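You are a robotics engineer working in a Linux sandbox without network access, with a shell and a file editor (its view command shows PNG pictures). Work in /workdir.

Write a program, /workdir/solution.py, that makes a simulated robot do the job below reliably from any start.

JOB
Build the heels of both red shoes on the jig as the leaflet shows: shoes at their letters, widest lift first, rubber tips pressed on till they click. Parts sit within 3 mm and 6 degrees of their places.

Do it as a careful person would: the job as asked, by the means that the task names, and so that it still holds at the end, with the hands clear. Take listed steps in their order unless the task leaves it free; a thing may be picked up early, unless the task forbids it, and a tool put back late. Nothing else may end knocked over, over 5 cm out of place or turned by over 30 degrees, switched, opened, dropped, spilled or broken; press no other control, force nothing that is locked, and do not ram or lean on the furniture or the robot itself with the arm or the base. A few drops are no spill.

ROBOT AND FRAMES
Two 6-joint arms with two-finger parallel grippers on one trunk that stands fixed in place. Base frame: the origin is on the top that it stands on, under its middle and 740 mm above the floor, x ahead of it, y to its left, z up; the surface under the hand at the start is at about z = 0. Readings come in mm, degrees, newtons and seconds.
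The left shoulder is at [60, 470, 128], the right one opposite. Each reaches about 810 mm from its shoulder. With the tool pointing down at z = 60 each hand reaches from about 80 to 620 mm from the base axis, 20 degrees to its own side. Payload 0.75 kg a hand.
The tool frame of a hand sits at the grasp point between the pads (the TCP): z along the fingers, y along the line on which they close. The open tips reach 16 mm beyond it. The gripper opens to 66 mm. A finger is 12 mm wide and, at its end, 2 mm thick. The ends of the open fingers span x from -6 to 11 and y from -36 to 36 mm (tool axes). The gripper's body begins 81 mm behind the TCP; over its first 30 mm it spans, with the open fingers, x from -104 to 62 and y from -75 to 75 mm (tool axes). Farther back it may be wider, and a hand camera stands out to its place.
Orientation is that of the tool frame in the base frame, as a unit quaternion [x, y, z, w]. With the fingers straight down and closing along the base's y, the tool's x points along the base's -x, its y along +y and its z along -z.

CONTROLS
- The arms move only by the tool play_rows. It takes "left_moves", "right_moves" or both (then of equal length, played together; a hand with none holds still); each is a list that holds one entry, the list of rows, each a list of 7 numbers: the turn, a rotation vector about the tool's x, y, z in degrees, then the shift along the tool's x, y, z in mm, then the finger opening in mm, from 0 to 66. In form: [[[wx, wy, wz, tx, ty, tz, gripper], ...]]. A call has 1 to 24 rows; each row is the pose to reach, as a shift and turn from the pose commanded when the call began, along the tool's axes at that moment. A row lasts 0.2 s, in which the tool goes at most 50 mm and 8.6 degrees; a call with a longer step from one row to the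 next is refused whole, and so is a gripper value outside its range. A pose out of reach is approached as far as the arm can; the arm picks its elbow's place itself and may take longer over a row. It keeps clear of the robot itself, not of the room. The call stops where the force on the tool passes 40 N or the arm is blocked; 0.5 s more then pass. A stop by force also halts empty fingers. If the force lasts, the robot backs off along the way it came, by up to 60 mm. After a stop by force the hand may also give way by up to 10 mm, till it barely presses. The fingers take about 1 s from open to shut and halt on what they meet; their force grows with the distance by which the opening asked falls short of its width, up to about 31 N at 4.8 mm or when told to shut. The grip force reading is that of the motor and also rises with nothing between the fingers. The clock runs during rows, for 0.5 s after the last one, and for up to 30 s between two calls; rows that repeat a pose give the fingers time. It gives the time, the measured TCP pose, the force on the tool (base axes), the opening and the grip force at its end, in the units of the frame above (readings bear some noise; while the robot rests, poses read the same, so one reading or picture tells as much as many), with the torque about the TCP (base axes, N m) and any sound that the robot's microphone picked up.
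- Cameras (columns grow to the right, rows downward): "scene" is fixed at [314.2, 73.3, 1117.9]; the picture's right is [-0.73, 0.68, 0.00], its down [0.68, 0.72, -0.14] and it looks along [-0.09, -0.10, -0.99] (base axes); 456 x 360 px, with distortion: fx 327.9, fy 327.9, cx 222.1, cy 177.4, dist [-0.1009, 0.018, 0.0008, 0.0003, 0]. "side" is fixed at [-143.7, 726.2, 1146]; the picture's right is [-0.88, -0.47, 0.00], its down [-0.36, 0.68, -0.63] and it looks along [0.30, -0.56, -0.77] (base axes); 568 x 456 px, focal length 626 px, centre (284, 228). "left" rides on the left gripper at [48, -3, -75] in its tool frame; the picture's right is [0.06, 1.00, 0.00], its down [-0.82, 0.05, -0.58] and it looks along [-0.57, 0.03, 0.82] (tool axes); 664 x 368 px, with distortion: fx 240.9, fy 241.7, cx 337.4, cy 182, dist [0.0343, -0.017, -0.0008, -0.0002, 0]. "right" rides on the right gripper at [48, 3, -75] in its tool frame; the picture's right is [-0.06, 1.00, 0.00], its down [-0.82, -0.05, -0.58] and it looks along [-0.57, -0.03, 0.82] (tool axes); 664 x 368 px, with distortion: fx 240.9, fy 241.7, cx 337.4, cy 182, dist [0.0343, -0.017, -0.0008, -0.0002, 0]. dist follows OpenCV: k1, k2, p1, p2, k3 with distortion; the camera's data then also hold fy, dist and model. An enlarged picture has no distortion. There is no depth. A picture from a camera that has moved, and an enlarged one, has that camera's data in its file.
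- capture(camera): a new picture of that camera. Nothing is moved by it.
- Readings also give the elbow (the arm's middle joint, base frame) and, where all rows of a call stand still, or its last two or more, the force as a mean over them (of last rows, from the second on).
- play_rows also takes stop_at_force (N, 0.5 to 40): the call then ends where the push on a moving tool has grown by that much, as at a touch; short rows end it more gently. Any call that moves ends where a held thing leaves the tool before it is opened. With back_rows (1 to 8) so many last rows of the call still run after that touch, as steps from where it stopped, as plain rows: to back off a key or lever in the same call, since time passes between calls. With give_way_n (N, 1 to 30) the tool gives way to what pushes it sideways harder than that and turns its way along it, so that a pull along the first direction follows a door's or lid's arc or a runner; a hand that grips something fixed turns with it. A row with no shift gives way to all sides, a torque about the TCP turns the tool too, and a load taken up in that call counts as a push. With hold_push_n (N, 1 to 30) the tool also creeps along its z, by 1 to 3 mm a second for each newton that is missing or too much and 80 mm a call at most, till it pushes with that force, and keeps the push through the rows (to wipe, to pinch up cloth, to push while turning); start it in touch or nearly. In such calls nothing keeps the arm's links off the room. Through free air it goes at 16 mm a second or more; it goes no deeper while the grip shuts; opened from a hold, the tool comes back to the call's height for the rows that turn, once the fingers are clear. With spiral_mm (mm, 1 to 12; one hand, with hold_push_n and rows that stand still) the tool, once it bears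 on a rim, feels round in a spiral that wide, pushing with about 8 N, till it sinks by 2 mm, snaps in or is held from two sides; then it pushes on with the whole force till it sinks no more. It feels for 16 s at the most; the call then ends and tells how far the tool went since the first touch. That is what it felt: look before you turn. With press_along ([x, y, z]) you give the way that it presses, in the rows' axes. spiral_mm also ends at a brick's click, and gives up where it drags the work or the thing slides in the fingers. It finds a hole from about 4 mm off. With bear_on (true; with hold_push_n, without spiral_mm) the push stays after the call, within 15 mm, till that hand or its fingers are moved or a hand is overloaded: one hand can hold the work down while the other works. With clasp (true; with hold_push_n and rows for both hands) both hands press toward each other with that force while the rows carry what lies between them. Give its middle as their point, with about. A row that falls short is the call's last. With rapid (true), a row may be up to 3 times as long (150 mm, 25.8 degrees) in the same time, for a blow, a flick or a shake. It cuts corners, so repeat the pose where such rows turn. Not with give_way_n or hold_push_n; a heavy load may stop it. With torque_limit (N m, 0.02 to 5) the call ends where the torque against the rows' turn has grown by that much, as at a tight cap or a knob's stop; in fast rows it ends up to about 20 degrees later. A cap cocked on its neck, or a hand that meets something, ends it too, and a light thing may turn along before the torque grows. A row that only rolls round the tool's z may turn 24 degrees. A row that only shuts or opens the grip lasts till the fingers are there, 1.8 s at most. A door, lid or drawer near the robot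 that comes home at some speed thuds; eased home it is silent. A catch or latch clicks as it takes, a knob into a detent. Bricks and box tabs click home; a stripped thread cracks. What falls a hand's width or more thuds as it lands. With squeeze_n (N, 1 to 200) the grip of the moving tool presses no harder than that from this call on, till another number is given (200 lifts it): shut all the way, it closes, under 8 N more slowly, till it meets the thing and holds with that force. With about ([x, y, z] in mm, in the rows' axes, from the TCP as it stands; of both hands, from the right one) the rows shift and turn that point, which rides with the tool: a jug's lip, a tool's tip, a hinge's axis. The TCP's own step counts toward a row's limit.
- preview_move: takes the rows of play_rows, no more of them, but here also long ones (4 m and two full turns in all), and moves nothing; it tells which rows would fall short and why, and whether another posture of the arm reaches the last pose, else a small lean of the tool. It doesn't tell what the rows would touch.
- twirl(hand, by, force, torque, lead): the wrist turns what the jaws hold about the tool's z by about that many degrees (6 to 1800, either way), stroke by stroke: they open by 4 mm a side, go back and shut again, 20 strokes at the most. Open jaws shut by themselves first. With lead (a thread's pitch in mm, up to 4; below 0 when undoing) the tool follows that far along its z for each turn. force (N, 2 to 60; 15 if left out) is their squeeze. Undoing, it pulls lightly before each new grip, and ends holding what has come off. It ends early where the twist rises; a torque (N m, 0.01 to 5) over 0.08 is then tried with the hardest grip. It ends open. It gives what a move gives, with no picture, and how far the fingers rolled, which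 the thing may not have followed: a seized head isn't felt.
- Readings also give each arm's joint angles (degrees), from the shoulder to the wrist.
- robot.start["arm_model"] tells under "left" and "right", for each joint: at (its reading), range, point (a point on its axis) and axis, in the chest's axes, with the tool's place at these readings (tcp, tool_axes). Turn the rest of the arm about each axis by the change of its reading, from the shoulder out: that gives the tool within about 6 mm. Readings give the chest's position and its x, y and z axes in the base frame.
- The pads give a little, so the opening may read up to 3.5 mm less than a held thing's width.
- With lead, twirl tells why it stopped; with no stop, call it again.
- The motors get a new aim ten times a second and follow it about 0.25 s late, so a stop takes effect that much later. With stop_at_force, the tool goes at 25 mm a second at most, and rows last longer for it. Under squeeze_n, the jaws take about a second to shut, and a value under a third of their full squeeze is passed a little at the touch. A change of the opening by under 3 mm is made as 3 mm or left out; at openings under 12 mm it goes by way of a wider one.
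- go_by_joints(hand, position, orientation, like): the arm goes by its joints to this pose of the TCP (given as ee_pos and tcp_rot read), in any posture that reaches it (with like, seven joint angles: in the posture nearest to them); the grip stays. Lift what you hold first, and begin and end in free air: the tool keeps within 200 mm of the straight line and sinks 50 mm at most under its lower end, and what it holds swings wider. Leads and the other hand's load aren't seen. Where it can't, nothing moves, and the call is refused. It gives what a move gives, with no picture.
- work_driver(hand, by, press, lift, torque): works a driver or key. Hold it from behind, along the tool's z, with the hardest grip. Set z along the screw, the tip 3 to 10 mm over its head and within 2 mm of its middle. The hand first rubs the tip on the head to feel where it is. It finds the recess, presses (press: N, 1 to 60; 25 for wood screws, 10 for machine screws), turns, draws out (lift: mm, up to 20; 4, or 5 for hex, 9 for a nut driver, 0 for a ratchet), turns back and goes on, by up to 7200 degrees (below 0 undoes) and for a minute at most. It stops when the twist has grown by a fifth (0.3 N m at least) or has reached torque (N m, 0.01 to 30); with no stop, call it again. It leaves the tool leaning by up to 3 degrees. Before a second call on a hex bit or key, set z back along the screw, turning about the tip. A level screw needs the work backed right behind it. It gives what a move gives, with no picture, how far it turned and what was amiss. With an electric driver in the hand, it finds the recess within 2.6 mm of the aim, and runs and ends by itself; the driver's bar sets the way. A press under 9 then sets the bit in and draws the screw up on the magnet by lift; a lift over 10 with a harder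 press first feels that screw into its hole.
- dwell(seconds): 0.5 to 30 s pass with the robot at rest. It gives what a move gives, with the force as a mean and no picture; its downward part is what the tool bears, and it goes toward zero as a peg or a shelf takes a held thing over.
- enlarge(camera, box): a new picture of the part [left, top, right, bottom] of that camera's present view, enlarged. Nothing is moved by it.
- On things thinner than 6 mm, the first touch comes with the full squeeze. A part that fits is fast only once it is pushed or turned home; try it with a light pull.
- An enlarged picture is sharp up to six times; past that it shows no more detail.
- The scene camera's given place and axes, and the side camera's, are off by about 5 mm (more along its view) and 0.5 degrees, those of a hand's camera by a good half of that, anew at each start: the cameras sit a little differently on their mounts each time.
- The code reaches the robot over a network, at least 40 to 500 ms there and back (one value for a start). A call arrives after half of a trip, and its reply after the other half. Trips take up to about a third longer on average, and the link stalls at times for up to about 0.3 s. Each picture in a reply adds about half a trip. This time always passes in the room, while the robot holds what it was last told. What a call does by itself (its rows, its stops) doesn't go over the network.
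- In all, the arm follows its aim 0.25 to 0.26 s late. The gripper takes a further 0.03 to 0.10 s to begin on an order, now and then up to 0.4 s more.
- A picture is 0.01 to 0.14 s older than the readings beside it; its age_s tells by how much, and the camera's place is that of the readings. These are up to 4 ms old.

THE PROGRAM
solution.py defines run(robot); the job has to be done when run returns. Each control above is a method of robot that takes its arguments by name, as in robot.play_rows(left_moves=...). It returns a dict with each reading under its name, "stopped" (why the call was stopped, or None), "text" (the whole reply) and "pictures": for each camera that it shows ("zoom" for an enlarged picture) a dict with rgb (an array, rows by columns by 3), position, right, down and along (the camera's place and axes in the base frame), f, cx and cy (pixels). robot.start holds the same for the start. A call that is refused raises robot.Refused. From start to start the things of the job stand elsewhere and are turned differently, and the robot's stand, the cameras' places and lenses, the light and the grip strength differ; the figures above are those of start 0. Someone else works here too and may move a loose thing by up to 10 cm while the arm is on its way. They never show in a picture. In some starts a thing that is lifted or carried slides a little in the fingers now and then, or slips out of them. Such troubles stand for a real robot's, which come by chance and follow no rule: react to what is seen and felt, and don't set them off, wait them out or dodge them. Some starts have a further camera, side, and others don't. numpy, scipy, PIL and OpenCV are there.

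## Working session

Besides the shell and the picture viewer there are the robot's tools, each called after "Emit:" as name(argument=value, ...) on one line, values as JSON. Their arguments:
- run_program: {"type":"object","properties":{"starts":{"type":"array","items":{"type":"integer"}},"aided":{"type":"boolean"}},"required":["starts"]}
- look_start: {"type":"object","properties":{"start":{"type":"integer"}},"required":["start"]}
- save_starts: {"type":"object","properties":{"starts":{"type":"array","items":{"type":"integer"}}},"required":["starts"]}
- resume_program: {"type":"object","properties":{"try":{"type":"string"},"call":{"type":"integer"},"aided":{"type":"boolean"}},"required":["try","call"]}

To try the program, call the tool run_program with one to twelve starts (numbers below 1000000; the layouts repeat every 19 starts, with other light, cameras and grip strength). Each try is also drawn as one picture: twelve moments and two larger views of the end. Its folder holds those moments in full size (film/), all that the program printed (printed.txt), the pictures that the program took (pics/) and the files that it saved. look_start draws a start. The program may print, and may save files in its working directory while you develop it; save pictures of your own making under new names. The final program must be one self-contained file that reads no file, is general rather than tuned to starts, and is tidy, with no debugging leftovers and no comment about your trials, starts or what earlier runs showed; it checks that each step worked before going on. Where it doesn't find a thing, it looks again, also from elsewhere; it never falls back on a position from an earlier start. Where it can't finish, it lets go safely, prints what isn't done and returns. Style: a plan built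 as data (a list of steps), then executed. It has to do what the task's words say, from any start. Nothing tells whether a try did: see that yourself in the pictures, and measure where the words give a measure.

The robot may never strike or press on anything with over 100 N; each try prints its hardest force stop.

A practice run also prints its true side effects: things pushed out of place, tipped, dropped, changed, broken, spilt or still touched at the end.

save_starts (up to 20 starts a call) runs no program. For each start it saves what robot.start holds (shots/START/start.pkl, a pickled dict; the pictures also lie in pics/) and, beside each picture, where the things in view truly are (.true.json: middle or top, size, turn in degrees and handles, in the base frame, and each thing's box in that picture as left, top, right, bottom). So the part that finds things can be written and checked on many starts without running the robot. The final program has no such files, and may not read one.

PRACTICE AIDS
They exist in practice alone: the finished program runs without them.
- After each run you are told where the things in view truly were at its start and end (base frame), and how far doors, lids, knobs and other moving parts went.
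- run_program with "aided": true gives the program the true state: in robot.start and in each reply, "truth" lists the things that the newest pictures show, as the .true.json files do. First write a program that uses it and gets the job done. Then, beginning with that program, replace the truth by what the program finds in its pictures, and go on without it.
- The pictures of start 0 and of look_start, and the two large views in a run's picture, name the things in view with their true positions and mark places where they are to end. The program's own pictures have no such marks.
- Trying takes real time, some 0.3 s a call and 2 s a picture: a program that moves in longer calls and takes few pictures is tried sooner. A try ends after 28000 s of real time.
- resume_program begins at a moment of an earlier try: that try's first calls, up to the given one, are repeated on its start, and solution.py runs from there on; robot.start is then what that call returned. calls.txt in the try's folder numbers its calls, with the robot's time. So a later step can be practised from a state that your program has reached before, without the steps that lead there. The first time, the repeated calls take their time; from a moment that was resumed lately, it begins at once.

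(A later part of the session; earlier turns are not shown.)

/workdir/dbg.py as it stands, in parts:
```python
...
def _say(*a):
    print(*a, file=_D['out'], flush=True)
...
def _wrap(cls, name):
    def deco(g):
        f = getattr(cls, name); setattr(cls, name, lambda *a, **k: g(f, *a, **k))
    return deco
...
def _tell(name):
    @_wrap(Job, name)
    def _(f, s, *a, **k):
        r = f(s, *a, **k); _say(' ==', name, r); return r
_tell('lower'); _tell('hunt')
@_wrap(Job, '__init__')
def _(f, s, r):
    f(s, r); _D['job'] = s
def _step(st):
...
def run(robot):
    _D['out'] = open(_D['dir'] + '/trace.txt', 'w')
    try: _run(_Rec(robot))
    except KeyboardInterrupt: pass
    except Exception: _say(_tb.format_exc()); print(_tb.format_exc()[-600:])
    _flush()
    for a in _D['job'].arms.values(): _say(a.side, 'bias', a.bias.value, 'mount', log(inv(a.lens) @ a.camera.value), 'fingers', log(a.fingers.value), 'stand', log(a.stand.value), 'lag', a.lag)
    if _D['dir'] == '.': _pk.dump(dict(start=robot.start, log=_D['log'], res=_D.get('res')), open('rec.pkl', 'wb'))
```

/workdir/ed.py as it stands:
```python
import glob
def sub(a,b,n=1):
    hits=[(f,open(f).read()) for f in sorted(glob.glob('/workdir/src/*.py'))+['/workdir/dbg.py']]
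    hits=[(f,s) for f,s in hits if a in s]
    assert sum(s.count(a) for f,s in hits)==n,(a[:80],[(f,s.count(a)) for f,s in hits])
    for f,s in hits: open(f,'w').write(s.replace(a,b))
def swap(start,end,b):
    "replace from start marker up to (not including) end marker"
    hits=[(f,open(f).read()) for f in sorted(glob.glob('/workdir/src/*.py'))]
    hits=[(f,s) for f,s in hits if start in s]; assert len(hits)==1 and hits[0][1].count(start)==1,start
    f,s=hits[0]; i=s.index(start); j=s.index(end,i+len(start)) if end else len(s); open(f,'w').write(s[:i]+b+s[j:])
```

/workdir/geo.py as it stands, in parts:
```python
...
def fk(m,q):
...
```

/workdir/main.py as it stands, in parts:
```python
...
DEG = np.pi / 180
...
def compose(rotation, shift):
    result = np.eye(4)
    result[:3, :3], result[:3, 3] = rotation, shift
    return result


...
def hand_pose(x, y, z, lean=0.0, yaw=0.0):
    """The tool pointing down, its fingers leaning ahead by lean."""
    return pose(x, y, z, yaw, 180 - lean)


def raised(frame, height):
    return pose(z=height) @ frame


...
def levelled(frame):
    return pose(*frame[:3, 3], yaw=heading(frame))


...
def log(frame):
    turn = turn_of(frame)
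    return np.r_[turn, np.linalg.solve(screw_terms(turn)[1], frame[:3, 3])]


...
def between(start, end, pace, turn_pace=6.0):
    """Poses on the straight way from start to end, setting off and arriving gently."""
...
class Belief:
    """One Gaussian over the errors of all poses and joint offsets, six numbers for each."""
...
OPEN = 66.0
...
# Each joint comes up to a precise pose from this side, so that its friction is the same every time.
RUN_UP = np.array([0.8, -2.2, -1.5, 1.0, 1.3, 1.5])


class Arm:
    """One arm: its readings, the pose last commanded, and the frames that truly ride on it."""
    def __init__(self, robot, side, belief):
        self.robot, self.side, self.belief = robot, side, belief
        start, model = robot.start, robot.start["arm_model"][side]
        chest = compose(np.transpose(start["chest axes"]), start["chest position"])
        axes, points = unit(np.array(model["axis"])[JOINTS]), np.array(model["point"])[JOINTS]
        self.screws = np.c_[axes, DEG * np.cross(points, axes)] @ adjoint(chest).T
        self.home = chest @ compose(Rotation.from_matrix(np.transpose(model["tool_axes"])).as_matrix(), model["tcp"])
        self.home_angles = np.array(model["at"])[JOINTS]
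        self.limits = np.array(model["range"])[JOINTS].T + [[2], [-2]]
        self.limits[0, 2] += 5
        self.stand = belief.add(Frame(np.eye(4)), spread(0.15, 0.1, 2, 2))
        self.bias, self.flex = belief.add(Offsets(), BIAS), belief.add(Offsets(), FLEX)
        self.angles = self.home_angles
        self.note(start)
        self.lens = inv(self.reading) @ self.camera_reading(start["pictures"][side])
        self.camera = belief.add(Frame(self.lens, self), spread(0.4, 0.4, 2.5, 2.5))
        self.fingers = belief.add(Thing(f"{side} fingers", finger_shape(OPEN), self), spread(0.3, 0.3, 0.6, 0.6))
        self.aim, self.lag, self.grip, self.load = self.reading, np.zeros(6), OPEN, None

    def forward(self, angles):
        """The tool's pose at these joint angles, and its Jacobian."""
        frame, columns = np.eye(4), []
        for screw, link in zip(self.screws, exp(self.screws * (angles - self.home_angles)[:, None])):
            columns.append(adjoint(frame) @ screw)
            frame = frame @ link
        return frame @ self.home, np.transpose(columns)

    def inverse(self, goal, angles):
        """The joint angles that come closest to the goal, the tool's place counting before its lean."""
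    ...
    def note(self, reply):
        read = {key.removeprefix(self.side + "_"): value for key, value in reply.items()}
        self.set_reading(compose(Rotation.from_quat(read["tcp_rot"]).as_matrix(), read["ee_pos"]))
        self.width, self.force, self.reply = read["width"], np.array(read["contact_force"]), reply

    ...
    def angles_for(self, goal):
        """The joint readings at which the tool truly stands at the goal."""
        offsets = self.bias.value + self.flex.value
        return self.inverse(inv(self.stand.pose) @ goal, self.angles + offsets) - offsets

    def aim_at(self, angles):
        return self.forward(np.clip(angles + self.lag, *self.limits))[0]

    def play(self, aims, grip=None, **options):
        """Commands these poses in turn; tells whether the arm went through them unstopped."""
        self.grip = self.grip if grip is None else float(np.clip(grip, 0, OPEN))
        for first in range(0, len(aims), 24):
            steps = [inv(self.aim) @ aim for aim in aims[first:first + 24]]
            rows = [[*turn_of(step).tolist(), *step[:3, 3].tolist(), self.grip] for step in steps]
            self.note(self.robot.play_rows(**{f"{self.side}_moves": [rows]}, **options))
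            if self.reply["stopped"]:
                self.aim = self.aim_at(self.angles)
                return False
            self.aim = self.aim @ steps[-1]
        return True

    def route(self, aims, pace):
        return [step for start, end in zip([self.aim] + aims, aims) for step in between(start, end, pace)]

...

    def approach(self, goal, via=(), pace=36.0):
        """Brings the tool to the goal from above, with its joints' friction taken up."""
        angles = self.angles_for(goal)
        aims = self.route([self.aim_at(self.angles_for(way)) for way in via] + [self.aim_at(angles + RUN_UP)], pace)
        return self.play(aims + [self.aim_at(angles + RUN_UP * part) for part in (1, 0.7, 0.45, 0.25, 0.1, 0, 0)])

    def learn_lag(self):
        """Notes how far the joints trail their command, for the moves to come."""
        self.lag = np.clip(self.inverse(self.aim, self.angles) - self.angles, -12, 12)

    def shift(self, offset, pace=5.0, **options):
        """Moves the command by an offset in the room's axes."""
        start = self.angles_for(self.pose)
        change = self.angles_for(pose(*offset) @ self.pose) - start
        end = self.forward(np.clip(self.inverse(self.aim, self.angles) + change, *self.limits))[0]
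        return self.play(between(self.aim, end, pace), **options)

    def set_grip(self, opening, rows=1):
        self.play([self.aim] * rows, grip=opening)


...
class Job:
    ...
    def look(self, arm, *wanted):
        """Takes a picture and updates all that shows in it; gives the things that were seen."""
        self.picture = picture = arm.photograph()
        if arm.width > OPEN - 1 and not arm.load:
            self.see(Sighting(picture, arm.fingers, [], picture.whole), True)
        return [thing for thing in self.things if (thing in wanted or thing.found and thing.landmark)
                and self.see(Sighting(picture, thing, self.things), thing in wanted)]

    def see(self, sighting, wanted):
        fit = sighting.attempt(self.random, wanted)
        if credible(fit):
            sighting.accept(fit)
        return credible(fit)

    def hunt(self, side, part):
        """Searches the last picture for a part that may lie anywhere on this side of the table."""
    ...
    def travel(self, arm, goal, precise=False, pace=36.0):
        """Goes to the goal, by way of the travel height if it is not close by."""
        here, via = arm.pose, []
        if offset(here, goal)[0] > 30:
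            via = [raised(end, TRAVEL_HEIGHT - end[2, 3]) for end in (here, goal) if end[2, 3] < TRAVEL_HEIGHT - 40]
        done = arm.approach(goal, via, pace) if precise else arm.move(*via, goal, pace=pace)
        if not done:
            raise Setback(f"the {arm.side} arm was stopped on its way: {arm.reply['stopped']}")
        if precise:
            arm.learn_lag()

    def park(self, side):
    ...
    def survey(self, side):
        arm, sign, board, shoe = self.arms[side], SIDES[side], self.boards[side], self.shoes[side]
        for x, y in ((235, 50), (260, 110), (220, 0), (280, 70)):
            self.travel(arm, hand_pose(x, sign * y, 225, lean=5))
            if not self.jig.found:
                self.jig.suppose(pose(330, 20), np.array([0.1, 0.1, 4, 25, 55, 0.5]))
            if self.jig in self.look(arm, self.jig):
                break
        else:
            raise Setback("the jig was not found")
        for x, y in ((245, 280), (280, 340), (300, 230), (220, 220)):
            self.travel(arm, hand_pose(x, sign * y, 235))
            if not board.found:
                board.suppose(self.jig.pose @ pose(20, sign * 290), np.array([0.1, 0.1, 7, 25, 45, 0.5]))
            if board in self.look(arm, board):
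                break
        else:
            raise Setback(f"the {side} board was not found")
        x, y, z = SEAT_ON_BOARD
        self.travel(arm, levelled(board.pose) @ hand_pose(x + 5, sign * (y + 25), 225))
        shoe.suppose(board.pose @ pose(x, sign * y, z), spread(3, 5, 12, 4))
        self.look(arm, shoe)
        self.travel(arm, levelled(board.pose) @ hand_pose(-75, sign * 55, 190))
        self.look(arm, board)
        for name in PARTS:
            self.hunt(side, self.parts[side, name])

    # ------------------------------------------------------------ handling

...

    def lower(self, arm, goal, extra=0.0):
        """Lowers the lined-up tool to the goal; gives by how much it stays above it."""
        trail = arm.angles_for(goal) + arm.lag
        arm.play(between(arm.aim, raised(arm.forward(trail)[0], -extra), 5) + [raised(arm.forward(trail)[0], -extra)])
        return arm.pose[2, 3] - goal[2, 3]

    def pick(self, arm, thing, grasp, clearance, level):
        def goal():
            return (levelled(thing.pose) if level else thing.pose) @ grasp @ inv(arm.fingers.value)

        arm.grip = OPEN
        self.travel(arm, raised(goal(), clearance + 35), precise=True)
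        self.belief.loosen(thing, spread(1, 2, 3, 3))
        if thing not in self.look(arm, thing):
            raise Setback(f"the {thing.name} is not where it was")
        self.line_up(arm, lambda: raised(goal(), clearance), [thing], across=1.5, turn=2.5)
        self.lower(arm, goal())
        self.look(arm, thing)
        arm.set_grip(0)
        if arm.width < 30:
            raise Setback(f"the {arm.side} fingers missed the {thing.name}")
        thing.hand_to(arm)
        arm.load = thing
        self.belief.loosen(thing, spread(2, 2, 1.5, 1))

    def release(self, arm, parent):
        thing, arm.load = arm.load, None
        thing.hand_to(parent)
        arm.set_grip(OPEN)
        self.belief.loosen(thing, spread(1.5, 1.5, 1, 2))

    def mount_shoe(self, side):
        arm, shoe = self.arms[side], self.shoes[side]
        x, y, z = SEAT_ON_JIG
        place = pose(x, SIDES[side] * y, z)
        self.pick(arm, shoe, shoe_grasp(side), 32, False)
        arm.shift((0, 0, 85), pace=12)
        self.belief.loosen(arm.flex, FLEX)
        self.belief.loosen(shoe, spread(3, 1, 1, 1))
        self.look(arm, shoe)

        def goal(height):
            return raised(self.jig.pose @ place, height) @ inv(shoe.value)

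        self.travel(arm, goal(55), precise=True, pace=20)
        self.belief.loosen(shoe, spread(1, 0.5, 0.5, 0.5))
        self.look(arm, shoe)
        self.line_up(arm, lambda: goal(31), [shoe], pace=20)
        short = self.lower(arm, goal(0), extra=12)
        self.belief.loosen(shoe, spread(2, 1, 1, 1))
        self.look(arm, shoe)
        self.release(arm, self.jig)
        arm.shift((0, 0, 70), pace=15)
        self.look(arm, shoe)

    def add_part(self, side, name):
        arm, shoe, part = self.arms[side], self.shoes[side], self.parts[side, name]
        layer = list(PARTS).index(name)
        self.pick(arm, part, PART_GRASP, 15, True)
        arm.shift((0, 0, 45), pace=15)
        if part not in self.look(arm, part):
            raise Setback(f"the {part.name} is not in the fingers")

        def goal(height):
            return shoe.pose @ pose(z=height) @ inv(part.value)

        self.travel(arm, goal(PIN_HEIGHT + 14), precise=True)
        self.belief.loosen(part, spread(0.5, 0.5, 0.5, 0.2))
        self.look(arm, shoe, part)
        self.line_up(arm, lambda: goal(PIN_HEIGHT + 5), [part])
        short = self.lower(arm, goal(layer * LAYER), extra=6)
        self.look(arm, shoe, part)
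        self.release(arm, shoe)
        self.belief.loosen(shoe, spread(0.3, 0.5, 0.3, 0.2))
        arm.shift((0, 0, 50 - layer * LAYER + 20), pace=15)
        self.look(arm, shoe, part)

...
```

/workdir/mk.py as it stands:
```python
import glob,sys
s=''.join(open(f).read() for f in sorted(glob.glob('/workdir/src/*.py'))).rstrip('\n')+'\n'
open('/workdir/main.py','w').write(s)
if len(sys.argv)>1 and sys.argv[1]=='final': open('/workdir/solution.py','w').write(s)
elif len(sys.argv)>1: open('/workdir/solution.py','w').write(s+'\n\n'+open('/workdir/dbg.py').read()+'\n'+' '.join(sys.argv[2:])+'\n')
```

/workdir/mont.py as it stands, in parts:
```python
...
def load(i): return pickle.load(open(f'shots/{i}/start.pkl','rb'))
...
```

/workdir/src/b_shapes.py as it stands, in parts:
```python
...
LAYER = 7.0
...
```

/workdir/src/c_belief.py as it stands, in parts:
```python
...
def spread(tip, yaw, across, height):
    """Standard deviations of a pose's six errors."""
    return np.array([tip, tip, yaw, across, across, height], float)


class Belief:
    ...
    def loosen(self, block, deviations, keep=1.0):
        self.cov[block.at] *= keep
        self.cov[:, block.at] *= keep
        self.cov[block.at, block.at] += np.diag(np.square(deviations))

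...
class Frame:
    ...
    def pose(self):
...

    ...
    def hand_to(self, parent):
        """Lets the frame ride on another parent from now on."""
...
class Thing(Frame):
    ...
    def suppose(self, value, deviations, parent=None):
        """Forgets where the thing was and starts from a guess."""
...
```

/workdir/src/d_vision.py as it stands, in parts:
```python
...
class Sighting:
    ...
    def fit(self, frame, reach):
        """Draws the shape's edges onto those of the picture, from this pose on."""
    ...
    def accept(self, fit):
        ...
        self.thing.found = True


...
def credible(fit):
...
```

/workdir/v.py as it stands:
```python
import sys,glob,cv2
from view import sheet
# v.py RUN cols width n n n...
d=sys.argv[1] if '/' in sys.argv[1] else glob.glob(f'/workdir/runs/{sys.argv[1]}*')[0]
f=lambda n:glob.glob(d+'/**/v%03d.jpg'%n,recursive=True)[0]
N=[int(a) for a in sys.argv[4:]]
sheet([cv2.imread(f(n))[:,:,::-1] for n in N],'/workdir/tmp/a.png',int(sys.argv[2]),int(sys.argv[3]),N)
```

```bash
cd /workdir; cat > tr.sh <<'E'
#!/bin/bash
# tr.sh RUN from-pattern [nlines]
f=$(ls /workdir/runs/$1*/trace.txt); sed -n "/$2/,\$p" $f | head -${3:-80} | sed 's/  */ /g; s/\[ /[/g; s/ \]/]/g' | cut -c1-190
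E
chmod +x tr.sh; ./tr.sh 009 'STEP set the left' 100
```

```text
STEP set the left shoe on the jig call 18
 play left 14 t49 [315.6 164.7 170.7] ypr[0.8 -12.3 -0.7] trail [-1.4 -1.6 4.9] F [-0.6 -0.5 1.4] w 66.0 
PIC 8 left call 20 tool [315.5 164.7 170.7] ypr[0.9 -12.2 -0.9] cpu 24
 + left shoe n95 sup0.86 sur0 col0.42 in room [259.7 169.5 95.9] ypr[0.1 -0.1 0.3] sd [0.3 0.2 0.2 1.3 1.1 0.6]
 play left 10 t53 [318. 165.9 130.4] ypr[-0.1 -12. 0.2] trail [-0.7 -2.2 5.2] F [-1.1 -0.8 2.1] w 66.0 
PIC 9 left call 22 tool [317.9 165.9 130.6] ypr[-0.1 -12. 0.2] cpu 24
 + left shoe n97 sup0.97 sur1 col0.42 in room [259.8 169.5 95.8] ypr[0.1 -0.1 0.2] sd [0.1 0.1 0.2 1.3 1.1 0.5]
 play left 10 t56 [318.5 166.5 98.5] ypr[-0.1 -12. 0.5] trail [0.3 -2.2 5.8] F [0.2 -0.4 2.1] w 66.0 
 == lower 0.5710754955959203
PIC 10 left call 24 tool [318.4 166.4 98.5] ypr[-0.1 -12. 0.4] cpu 25
 + left shoe n100 sup0.96 sur2 col0.44 in room [259.9 169.6 95.8] ypr[0.1 -0.1 0.1] sd [0.1 0.1 0.2 1.3 1.1 0.4]
 play left 1 t58 [318.3 166.8 96.7] ypr[-0.1 -12.2 0.5] trail [0.4 -1.9 4.2] F [0.3 -1.4 2.9] w 51.0 
 play left 10 t61 [316.7 170.1 166.] ypr[-0.6 -10.3 2.3] trail [-1.7 2.3 -11.5] F [0.2 0.3 -7.] w 51.0 
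PIC 11 left call 27 tool [316.4 170.4 166.1] ypr[-0.7 -10.3 2.2] cpu 25
 + left board n17 sup0.65 sur18 col0.10 in room [343.1 258.1 -0.3] ypr[0.2 0. 0.] sd [0.1 0.1 0.2 1.4 1.1 0.4]
 + left shoe n92 sup0.89 sur0 col0.41 in hand [-57.2 3. 10.6] ypr[0.1 11.5 -0.3] sd [0.2 0.2 0.2 0.6 0.6 0.6]
 play left 17 t66 [302.6 20.3 165.2] ypr[-0.6 -11.4 1.2] trail [-3.3 -0.6 2.3] F [-0.2 -1.2 -1.4] w 51.0 
PIC 12 left call 29 tool [302.6 20.4 165.1] ypr[-0.6 -11.3 1.2] cpu 26
 + left shoe n92 sup0.93 sur0 col0.41 in hand [-57. 3. 10.7] ypr[0.1 11.7 -0.4] sd [0.2 0.2 0.2 0.6 0.6 0.6]
 play left 10 t69 [304.7 18.7 142.8] ypr[-0.4 -11.9 0.7] trail [-2.9 -0.9 0.8] F [-0.8 1.5 -1.8] w 51.0 
PIC 13 left call 31 tool [304.6 18.9 142.6] ypr[-0.4 -11.8 0.5] cpu 27
 + left shoe n92 sup0.93 sur2 col0.41 in hand [-57. 3. 10.8] ypr[0.1 11.8 -0.3] sd [0.2 0.2 0.2 0.6 0.6 0.6]
 play left 12 t73 [306.1 19.1 112.2] ypr[-1. -12.1 0.1] trail [-1.1 -0.7 11.7] F [-1. 0.4 14.5] w 51.0 
 == lower -1.062132835523812
PIC 14 left call 33 tool [306. 19.2 112.1] ypr[-1. -12.1 -0.] cpu 27
 + left shoe n93 sup0.94 sur0 col0.42 in hand [-57. 3. 11.] ypr[0.2 12. -0.3] sd [0.2 0.2 0.2 0.6 0.6 0.6]
 play left 1 t74 [306.8 17.3 106.3] ypr[-0.9 -12.3 -0.4] trail [-0.5 -2.5 5.7] F [0.8 -2. 1.] w 66.0 
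 play left 7 t76 [305.8 19.8 158.5] ypr[-1. -11.3 2.] trail [-1.6 0.8 -12.] F [-0.1 0.1 -4.9] w 66.0 
PIC 15 left call 36 tool [305.5 19.9 158.8] ypr[-1. -11.3 1.8] cpu 28
 - left board n28 sup0.46 sur1 col0.22
 + right board n26 sup0.65 sur1 col0.04 in room [346. -310.8 -0.1] ypr[0.4 -0. -0.] sd [0.1 0.1 0.2 1.4 1.1 0.4]
 + left shoe n96 sup0.98 sur0 col0.41 in jig [-82.5 51.2 109.9] ypr[-0.6 -0.1 -0.6] sd [0.2 0.2 0.1 0.5 0.4 0.8]
 play left 14 t81 [290.9 330.4 241.1] ypr[-0.2 -0. -0.7] trail [0.1 -1.1 -0.1] F [3.5 -2.9 1.8] w 66.0 
STEP set the right shoe on the jig call 37
 play right 14 t84 [317.9 -217.2 169.1] ypr[0.3 -12.8 -0.6] trail [-1.2 2.4 4.] F [0. 1. 1.8] w 66.0 
PIC 16 right call 39 tool [318.2 -217.1 168.9] ypr[0.4 -12.8 -0.5] cpu 29
 + right shoe n102 sup0.91 sur0 col0.41 in room [262.4 -223.5 94.9] ypr[0.7 -0.4 -0.3] sd [0.2 0.2 0.2 1.3 1.1 0.5]
 play right 10 t88 [321.1 -219.7 129.] ypr[0.4 -12. -0.] trail [-0.2 2.1 4.] F [0. 0.1 1.9] w 66.0 
PIC 17 right call 41 tool [321.6 -219.5 128.8] ypr[0.5 -12. -0.] cpu 30
 + right shoe n104 sup0.90 sur5 col0.41 in room [262.5 -223.4 94.8] ypr[0.8 -0.4 -0.3] sd [0.1 0.1 0.2 1.3 1.1 0.5]
 play right 10 t92 [323.1 -221.3 97.7] ypr[0.9 -12.8 -0.7] trail [2.6 0. 4.7] F [2.2 0.7 1.8] w 66.0 
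 == lower 0.8656554419579265
PIC 18 right call 43 tool [323.7 -221.3 97.9] ypr[1.1 -12.6 -0.6] cpu 31
 + right shoe n89 sup0.91 sur2 col0.42 in room [262.6 -223.4 94.9] ypr[0.8 -0.3 -0.3] sd [0.1 0.1 0.2 1.3 1. 0.4]
 play right 1 t94 [322.8 -220.2 97.1] ypr[1. -12.6 -0.5] trail [2. 1.2 4.5] F [-0.3 0.1 2.5] w 51.3 
 play right 10 t97 [320.5 -222.8 171.2] ypr[1.1 -11.3 -1.8] trail [-0.5 1.8 4.] F [1.4 1.1 -1.7] w 6.9 stopped in row 10 (right hand): the held thing left the tool; the commanded pose is now
PIC 19 right call 46 tool [320.8 -222.4 171.3] ypr[1.2 -11.2 -1.8] cpu 31
 - right shoe n37 sup0.24 sur4 col0.01
 play right 17 t103 [306.1 -76.7 175.7] ypr[-0.1 -12.5 -0.] trail [-1.8 4.7 9.9] F [-0.2 0.6 2.2] w 0.0 
PIC 20 right call 48 tool [306.5 -76.7 175.4] ypr[-0.1 -12.4 0.1] cpu 33
 + right shoe n28 sup0.68 sur6 col-0.03 in hand [-59.7 0.3 13.5] ypr[1.8 15.5 2.7] sd [0.4 0.2 0.4 1. 0.6 0.6]
 play right 10 t106 [307.5 -84. 145.8] ypr[-1.3 -15.3 -2.7] trail [-0.7 5.5 9.] F [0.4 1.3 2.2] w 0.0 
PIC 21 right call 50 tool [308.1 -83.7 145.6] ypr[-1.2 -15.3 -2.5] cpu 34
 - right shoe n29 sup0.34 sur4 col-0.05
left bias [-1.2 -0.6 0. 4.4 -0.7 -1.7] mount [0.4 0.1 -0. 1.4 1.5 -0.7] fingers [-0.1 -0. 0. -0. -0.1 -0.] stand [-0.1 0.2 -0. 0.8 -0.2 0.3] lag [-0.3 0.2 -0.2 0. 0.1 -0.5]
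right bias [-0.3 0.4 -0.4 -1.7 2.1 -2.2] mount [-0.3 -0.3 -0.1 -0.4 -1.1 2.1] fingers [0.1 -0.3 -0. 0. -0.1 -0.3] stand [0.1 -0.1 -0. 0.2 -1.5 -0.3] lag [-0.5 0.1 1.5 0.2 -0.7 -0.5]
```

```bash
cd /workdir; python -c "
import pickle
R=pickle.load(open('runs/009_start0/rec.pkl','rb'))
k,kw,r=R['log'][44]; print(r['text'][:1500]); print([x for x in r]); print([t for t in R['log'][45][2]['truth']['things'] if 'shoe' in t['name']] if isinstance(R['log'][45][2]['truth'],dict) else [t for t in R['log'][45][2]['truth'] if 'shoe' in t['name'] or 'board' in t['name']])
"; python v.py 009 2 900 10 11 13 15 18 19
```

```text
clock: 97.1
left_ee_pos: [291.9, 340.4, 239.1]
left_tcp_rot: [-0.004, 0.999, 0.033, 0.01]
left_contact_force: [2.0, -1.3, 0.2]
left_torque: [-0.03, -0.07, 0.01]
left_width: 66.0
left_grip_force: 0.0
left_joint angles: [32.0, -17.0, 0.0, 105.8, -3.8, 92.3, 32.3]
left_elbow: [33.9, 485.9, 432.1]
right_ee_pos: [318.0, -211.6, 172.1]
right_tcp_rot: [0.012, 0.995, 0.011, 0.097]
right_contact_force: [1.4, 1.1, -1.7]
right_torque: [-0.05, 0.01, -0.06]
right_width: 6.9
right_grip_force: 0.0
right_joint angles: [49.3, -3.2, 0.0, 105.2, -8.2, 70.1, 52.9]
right_elbow: [87.9, -437.0, 431.1]
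right joints allow a turn about the tool's z of: [120.0, -220.0]
chest position: [-0.0, 0.0, 128.0]
chest axes: [[1.0, 0.0, 0.0], [0.0, 1.0, 0.0], [0.0, 0.0, 1.0]]
stopped in row 10 (right hand): the held thing left the tool; the commanded pose is now the measured one
['stopped', 'text', 'clock', 'left_ee_pos', 'left_tcp_rot', 'left_contact_force', 'left_torque', 'left_width', 'left_grip_force', 'left_joint angles', 'left_elbow', 'right_ee_pos', 'right_tcp_rot', 'right_contact_force', 'right_torque', 'right_width', 'right_grip_force', 'right_joint angles', 'right_elbow', "right joints allow a turn about the tool's z of", 'chest position', 'chest axes', 'stopped in row 10 (right hand)', 'truth', 'pictures']
[{'name': 'left red shoe', 'centre': [330.0, 27.0, 89.0], 'size': [226.0, 80.0, 114.0], 'yaw': 0.0, 'tilt': 0, 'foot_top_z': [32.0, 146.0]}, {'name': 'right red shoe', 'centre': [332.0, -226.0, 83.0], 'size': [226.0, 80.0, 114.0], 'yaw': 1.0, 'tilt': 7, 'foot_top_z': [12.0, 153.0]}, {'name': 'right heel parts board', 'centre': [344.0, -310.0, 51.0], 'size': [270.0, 250.0, 102.0], 'yaw': -88.0, 'tilt': 0, 'foot_top_z': [0.0, 102.0]}, {'name': 'left heel parts board', 'centre': [338.0, 267.0, 51.0], 'size': [270.0, 250.0, 102.0], 'yaw': -91.0, 'tilt': 0, 'foot_top_z': [0.0, 102.0]}]
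```

View /workdir/tmp/a.png

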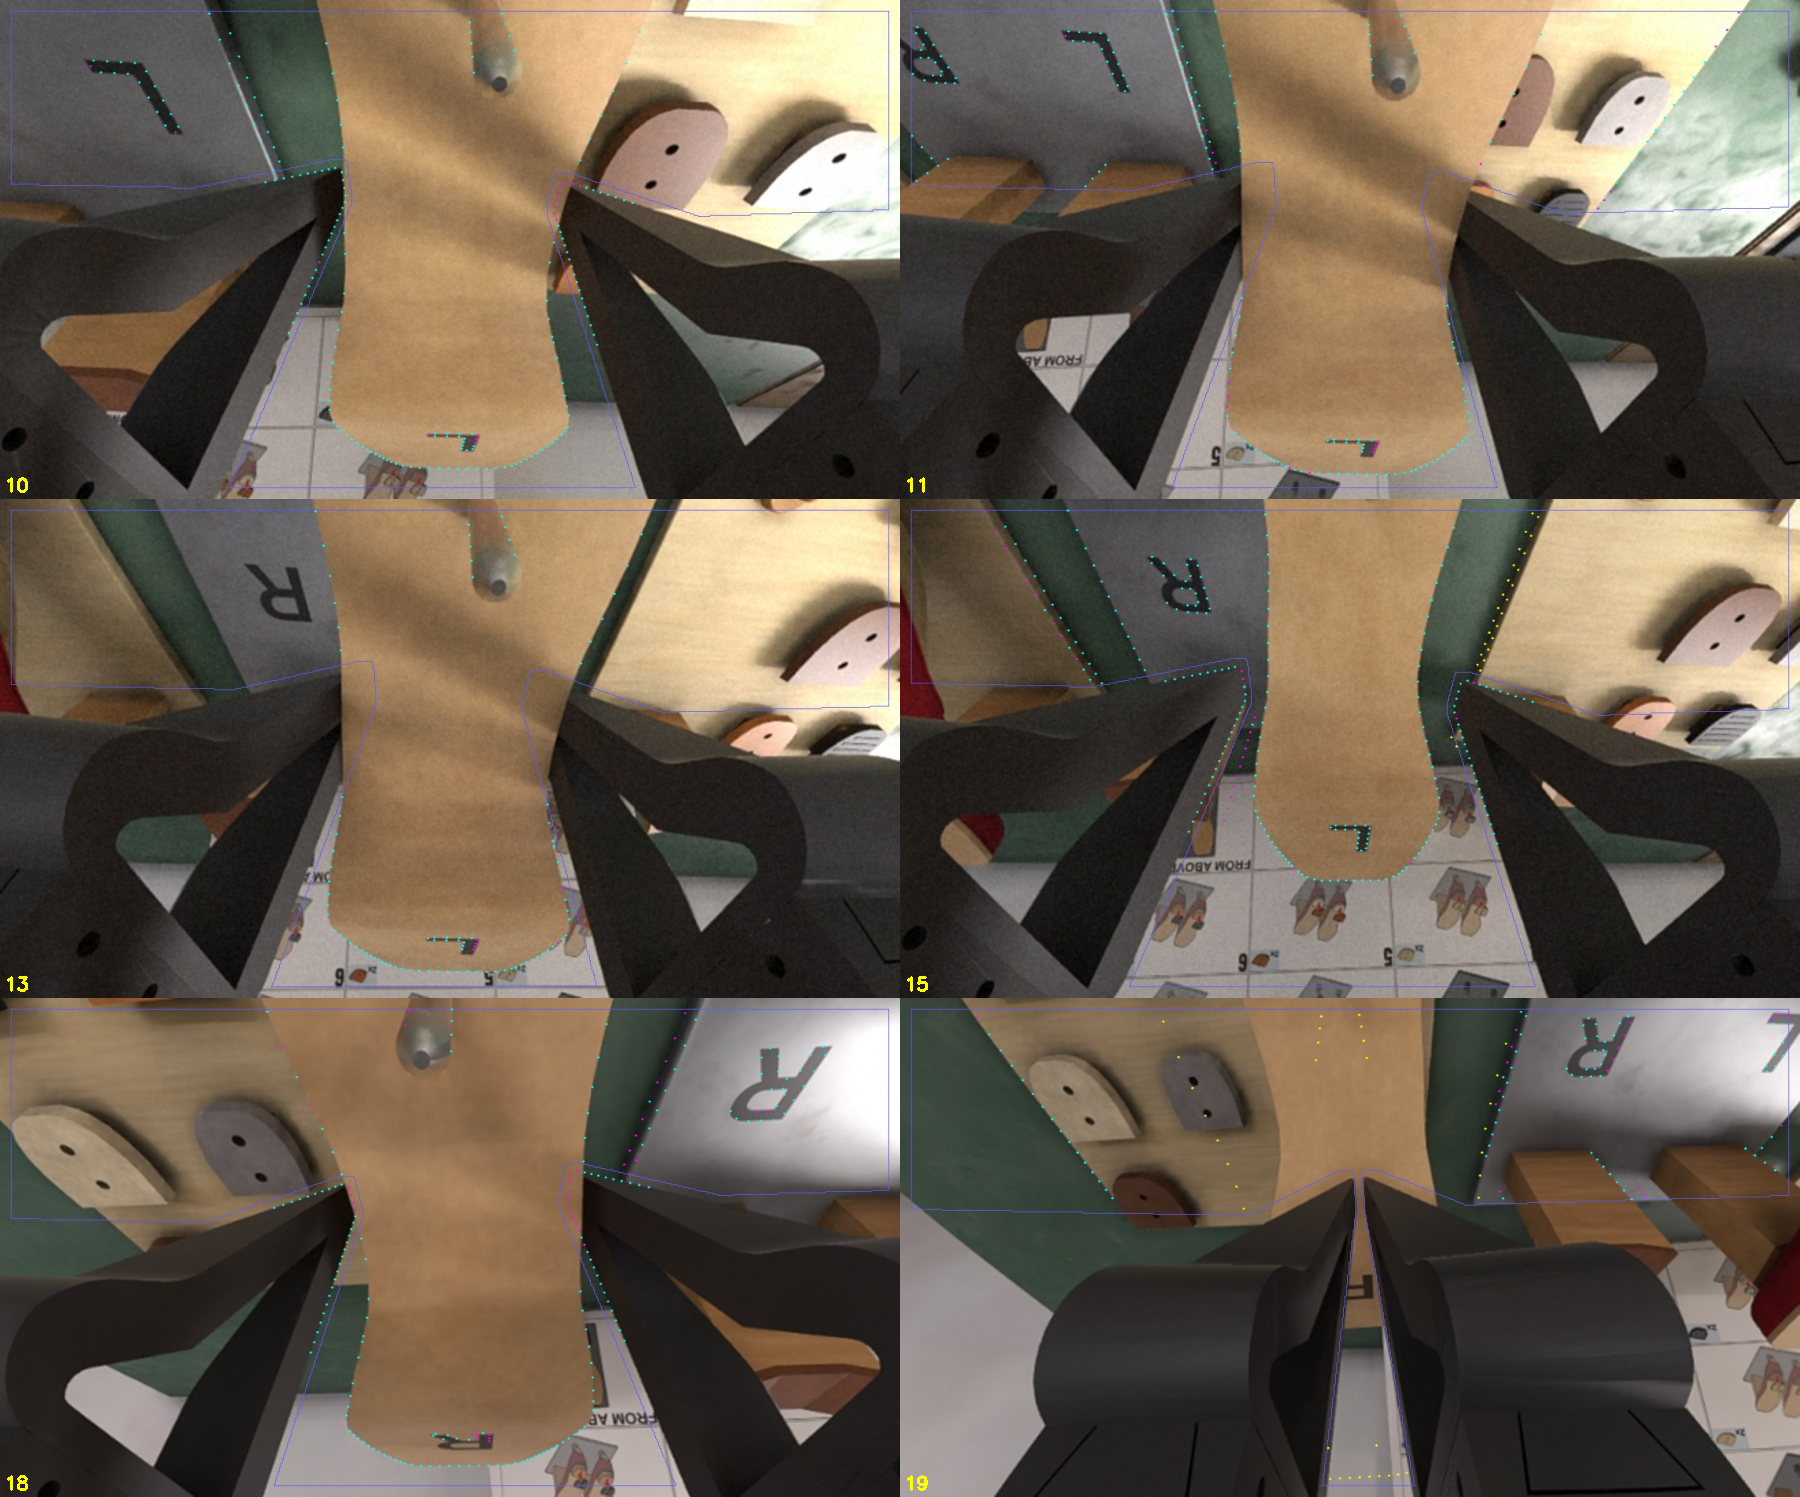

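```bash
cd /workdir; cat > t9.py <<'E'
import pickle,numpy as np,glob
from main import *
import geo
np.set_printoptions(precision=2,suppress=True,linewidth=170)
class R: pass
rows=[]
for run in('007','004','005'):
    G=pickle.load(open(glob.glob(f'runs/{run}*/log.pkl')[0],'rb')); r=R(); r.start=G['start']; a=Arm(r,'left',Belief())
    for e in G['log']:
        if e['kind']!='rows' or e['stopped']: continue
        a.note(e); p,q=e['cmd']['left']; qc=a.inverse(compose(Rotation.from_quat(q).as_matrix(),p),a.angles)
        F,J=a.forward(a.angles); f=a.force; t=np.array(e['left_torque'])*1000+np.cross(F[:3,3],f)
        tau=(J[:3].T@t*DEG+J[3:].T@f)/DEG/1000
        m=G['start']['arm_model']['left']; _,Ax,P=geo.fk(m,a.angles)
        g=[[ (Ax[j]@np.cross(x-P[j],[0,0,-9.81])/1000) if j<n else 0 for x,n in((P[2],2),(P[4],4),(F[:3,3],6))] for j in range(6)]
        rows.append((int(run),qc-a.angles,tau,np.array(g)))
run=np.array([r[0] for r in rows]); L=np.array([r[1] for r in rows]); T=np.array([r[2] for r in rows]); g=np.array([r[3] for r in rows])
for k in(7,4,5):
  s=run==k; print(k,s.sum())
  for j in range(6):
    A=np.c_[T[s,j],np.ones(s.sum())] if k==7 else np.c_[T[s,j],np.ones(s.sum()),g[s,j,1]]
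    x=np.linalg.lstsq(A,L[s,j],rcond=None)[0]; print(' ',j,x,(A@x-L[s,j]).std().round(2),np.percentile(T[s,j],[5,50,95]),np.percentile(L[s,j],[5,50,95]))
R9=pickle.load(open('runs/009_start0/rec.pkl','rb'))
print([(r['left_grip_force'],r['right_grip_force']) for k,kw,r in R9['log'] if k=='play_rows' and r['left_grip_force']+r['right_grip_force']>0])
E
python t9.py
```

```text
7 32
  0 [-0.16 -0.16] 0.11 [-0.18  0.09  0.51] [-0.33 -0.22  0.03]
  1 [-0.65 -0.95] 0.26 [-1.2  -0.63  0.95] [-1.81 -0.47 -0.21]
  2 [-0.12 -0.54] 0.24 [-1.23 -0.62  1.19] [-0.84 -0.53 -0.03]
  3 [-0.72  0.01] 0.13 [-0.12  0.06  0.3 ] [-0.29 -0.04  0.24]
  4 [-0.19  0.08] 0.17 [-0.48 -0.23  0.73] [-0.24  0.09  0.32]
  5 [-4.03 -0.13] 0.17 [-0.06  0.05  0.08] [-0.56 -0.27  0.23]
4 88
  0 [-0.26 -0.28  0.  ] 0.22 [-0.47  0.01  0.52] [-0.62 -0.3   0.11]
  1 [ 0.67 -1.57  0.46] 0.49 [-0.64  0.16  0.96] [-0.62  0.36  1.51]
  2 [-0.41  9.75 -4.54] 1.13 [-2.02 -0.06  2.44] [-5.24 -3.55  0.08]
  3 [   0.91    0.08 4961.49] 0.44 [-0.23  0.    0.25] [0.02 1.48 1.58]
  4 [0.21 2.13 0.  ] 0.98 [-1.43 -0.16  1.54] [-0.16  2.43  2.92]
  5 [-2.83 -0.42  0.  ] 0.42 [-0.09 -0.01  0.1 ] [-0.86 -0.43  0.37]
5 33
  0 [0.27 0.55 0.  ] 0.88 [-0.68  0.1   0.55] [-0.61  0.45  1.75]
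  1 [1.37 0.52 0.23] 0.85 [-0.65  0.03  0.94] [-0.17  1.29  3.2 ]
  2 [-0.61  8.04 -4.53] 1.71 [-1.81  0.37  2.34] [-7.44 -3.65 -1.77]
  3 [   -1.59     2.58 -2974.13] 0.81 [-0.25  0.11  0.32] [0.34 1.65 3.1 ]
  4 [0.22 3.27 0.  ] 1.26 [-1.22  0.02  1.52] [1.15 3.46 4.61]
  5 [2.04 0.11 0.  ] 1.4 [-0.08  0.02  0.08] [-2.52  0.25  2.26]
[(0.0, 0.1), (0.1, 0.1), (0.1, 0.0), (0.0, 0.1), (0.1, 0.1), (0.1, 0.0), (0.1, 0.1), (0.0, 0.1), (0.1, 0.1), (0.0, 0.1), (0.0, 0.1), (31.5, 0.0), (30.9, 0.0), (30.8, 0.1), (30.4, 0.0), (30.3, 0.0), (0.1, 0.1), (0.0, 0.1), (0.0, 0.1), (0.1, 0.1), (0.1, 0.0), (0.0, 31.0), (0.0, 23.1), (0.0, 23.2)]
```

```bash
cd /workdir
python - <<'E'
from ed import *
sub("self.aim = self.aim_at(self.angles)\n","self.aim = self.reading\n")
swap("    def approach(self","    def set_grip",'''    def run_up(self, goal):
        """The joint offsets from which to come down on the goal with no joint turning back."""
        rising = self.angles_for(raised(goal, 10)) - self.angles_for(goal)
        return np.where((rising * RUN_UP < -0.1 * abs(RUN_UP)) & ~BEARING, -RUN_UP, RUN_UP)

    def approach(self, goal, via=(), pace=36.0):
        """Brings the tool to the goal from above, with its joints' friction taken up."""
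        angles, run_up = self.angles_for(goal), self.run_up(goal)
        aims = self.route([self.aim_at(self.angles_for(way)) for way in via] + [self.aim_at(angles + run_up)], pace)
        done = self.play(aims + [self.aim_at(angles + run_up * part) for part in (1, 0.7, 0.45, 0.25, 0.1, 0, 0)])
        if done:
            self.lag = self.trail()
        return done

    def trail(self):
        """How far the joints are behind their command."""
        return np.clip(self.inverse(self.aim, self.angles) - self.angles, -12, 12)

    def gauge_friction(self):
        """Measures how much command each joint swallows when it turns back."""
        here = self.pose
        self.approach(here)
        self.play(between(self.aim, self.aim_at(self.angles + 1.5 * self.run_up(here)), 15))
        self.slack = np.minimum(abs(self.trail() - self.lag), abs(RUN_UP))

    def lower(self, goal, extra=0.0):
        """Goes on down to the goal and by extra beyond it; gives how far the tool stays above the goal."""
        end = raised(self.aim_at(self.angles_for(goal)), -extra)
        self.play(between(self.aim, end, 5) + [end])
        return self.pose[2, 3] - goal[2, 3]

    def rise(self, height, weight=0.0, pace=14.0):
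        """Goes straight up, making up for the joints' friction and for a load of this weight."""
        here = self.pose
        angles = self.angles_for(raised(here, height))
        way = np.sign(self.angles_for(raised(here, 10)) - self.angles_for(here))
        turning = (way * self.run_up(here) > 0) & (abs(angles - self.angles) > 0.7)
        extra = np.where(turning, way * self.slack, 0) + weight * SAG
        first = self.aim_at(self.angles + extra)
        return self.play([first] + between(first, self.aim_at(angles + extra), pace))

''')
sub("RUN_UP = np.array([0.8, -2.2, -1.5, 1.0, 1.3, 1.5])\n","""RUN_UP = np.array([0.8, -2.2, -1.5, 1.0, 1.3, 1.5])
BEARING = np.array([False, True, True, False, False, False])
SAG = np.array([0, -0.27, -0.07, 0, 0, 0])
""")
sub("self.aim, self.lag, self.grip, self.load = self.reading, np.zeros(6), OPEN, None","""self.aim, self.grip, self.load = self.reading, OPEN, None
        self.lag, self.slack = np.zeros(6), np.zeros(6)""")
sub("""        if precise:
            arm.learn_lag()
""","")
swap("    def lower(self, arm, goal","    def pick(","")
sub("self.lower(arm, ","arm.lower(",4)
sub("arm.shift((0, 0, 85), pace=12)","""arm.rise(70, weight=3.3)
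        self.belief.loosen(self.boards[side], spread(0, 1.5, 4, 0))""")
sub("arm.shift((0, 0, 70), pace=15)","arm.rise(60)")
sub("arm.shift((0, 0, 45), pace=15)","arm.rise(35)")
sub("arm.shift((0, 0, 50 - layer * LAYER + 20), pace=15)","arm.rise(60 - layer * LAYER)")
sub("arm.fingers, [], picture.whole)","arm.fingers, self.things, picture.whole)")
sub("""            self.hunt(side, self.parts[side, name])
""","""            self.hunt(side, self.parts[side, name])
        arm.gauge_friction()
""")
sub("""        if credible(fit):
            sighting.accept(fit)
        return credible(fit)""","""        good = credible(fit) and (wanted or fit.support > 0.6 + 3 / fit.count)
        if good:
            sighting.accept(fit)
        return good""")
sub("""        self.look(arm, shoe)

        def goal(height):
            return raised(self.jig""","""        if arm.width < 30:
            shoe.hand_to(None)
            arm.load = None
            arm.set_grip(OPEN)
            self.travel(arm, levelled(shoe.pose) @ hand_pose(0, 0, 70))
            shoe.suppose(raised(shoe.pose, -65), spread(7, 10, 15, 12))
            self.look(arm, shoe)
            return self.mount_shoe(side)
        self.look(arm, shoe)

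        def goal(height):
            return raised(self.jig""")
sub("""_tell('lower'); _tell('hunt')""","""_tell('hunt')
@_wrap(Arm, 'lower')
def _(f, s, goal, *a, **k):
    r = f(s, goal, *a, **k); _say(' == lower %.1f' % r, 'miss', (s.pose - goal)[:3, 3]); return r""")
sub("'lag', a.lag)","'lag', a.lag, 'slack', a.slack)")
E
python mk.py dev; python -c "import solution"
```

```text
(no output)
```

Emit:
run_program(starts=[0], aided=true)

```text
start 0: the program ran to its end; ended at 222 s after 117 calls; force stops 0; side effects: none; picture: runs/010_start0/film.png
truly, at the start (base frame, mm): heeling jig middle [330.0, -25.0, 59.0], turned -90.0 degrees; left red shoe middle [342.0, 175.0, 73.0], turned 0.0 degrees; brown heel lift middle [339.0, 275.0, 20.0], turned 1.0 degrees; cream heel lift middle [254.0, 274.0, 20.0], turned 1.0 degrees; orange heel lift middle [424.0, 275.0, 20.0], turned 1.0 degrees; grey heel lift middle [339.0, 357.0, 20.0], turned 1.0 degrees; right red shoe middle [346.0, -217.0, 73.0], turned 1.0 degrees; brown heel lift middle [432.0, -397.0, 20.0], turned 1.0 degrees; cream heel lift middle [347.0, -398.0, 20.0], turned 1.0 degrees; orange heel lift middle [261.0, -317.0, 20.0], turned 1.0 degrees; grey heel lift middle [346.0, -316.0, 20.0], turned 1.0 degrees; rubber heel tip middle [424.0, 357.0, 20.0], turned 1.0 degrees; rubber heel tip middle [262.0, -399.0, 20.0], turned 1.0 degrees; right heel parts board middle [347.0, -304.0, 51.0], turned -89.0 degrees; left heel parts board middle [341.0, 263.0, 51.0], turned -89.0 degrees; leaflet middle [611.0, 11.0, 133.0], turned -85.0 degrees
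truly, at the end (base frame, mm): heeling jig middle [330.0, -25.0, 59.0], turned -90.0 degrees; left red shoe middle [330.0, 28.0, 89.0], turned 0.0 degrees; brown heel lift middle [245.0, 27.0, 115.0], turned 0.0 degrees; cream heel lift middle [254.0, 274.0, 20.0], turned 0.0 degrees; orange heel lift middle [424.0, 275.0, 20.0], turned 0.0 degrees; grey heel lift middle [339.0, 357.0, 20.0], turned 0.0 degrees; right red shoe middle [330.0, -78.0, 89.0], turned 0.0 degrees; brown heel lift middle [244.0, -76.0, 115.0], turned -1.0 degrees; cream heel lift middle [347.0, -399.0, 20.0], turned 1.0 degrees; orange heel lift middle [261.0, -318.0, 20.0], turned 1.0 degrees; grey heel lift middle [346.0, -317.0, 20.0], turned 1.0 degrees; rubber heel tip middle [424.0, 357.0, 20.0], turned 0.0 degrees; rubber heel tip middle [262.0, -400.0, 20.0], turned 1.0 degrees; left heel parts board middle [341.0, 263.0, 51.0], turned -90.0 degrees; duster middle [264.0, 505.0, 19.0], its own corners [[333.0, 550.0, 1.0], [312.0, 476.0, 18.0], [174.0, 454.0, 1.0], [177.0, 536.0, 11.0]], 24% lying open; right heel parts board middle [347.0, -305.0, 51.0], turned -89.0 degrees
not done: put the brown lift on the right shoe - the right arm was stopped on its way: stopped in row 3 (right hand): the held thing left the tool; the commanded pose is now the measured one
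```

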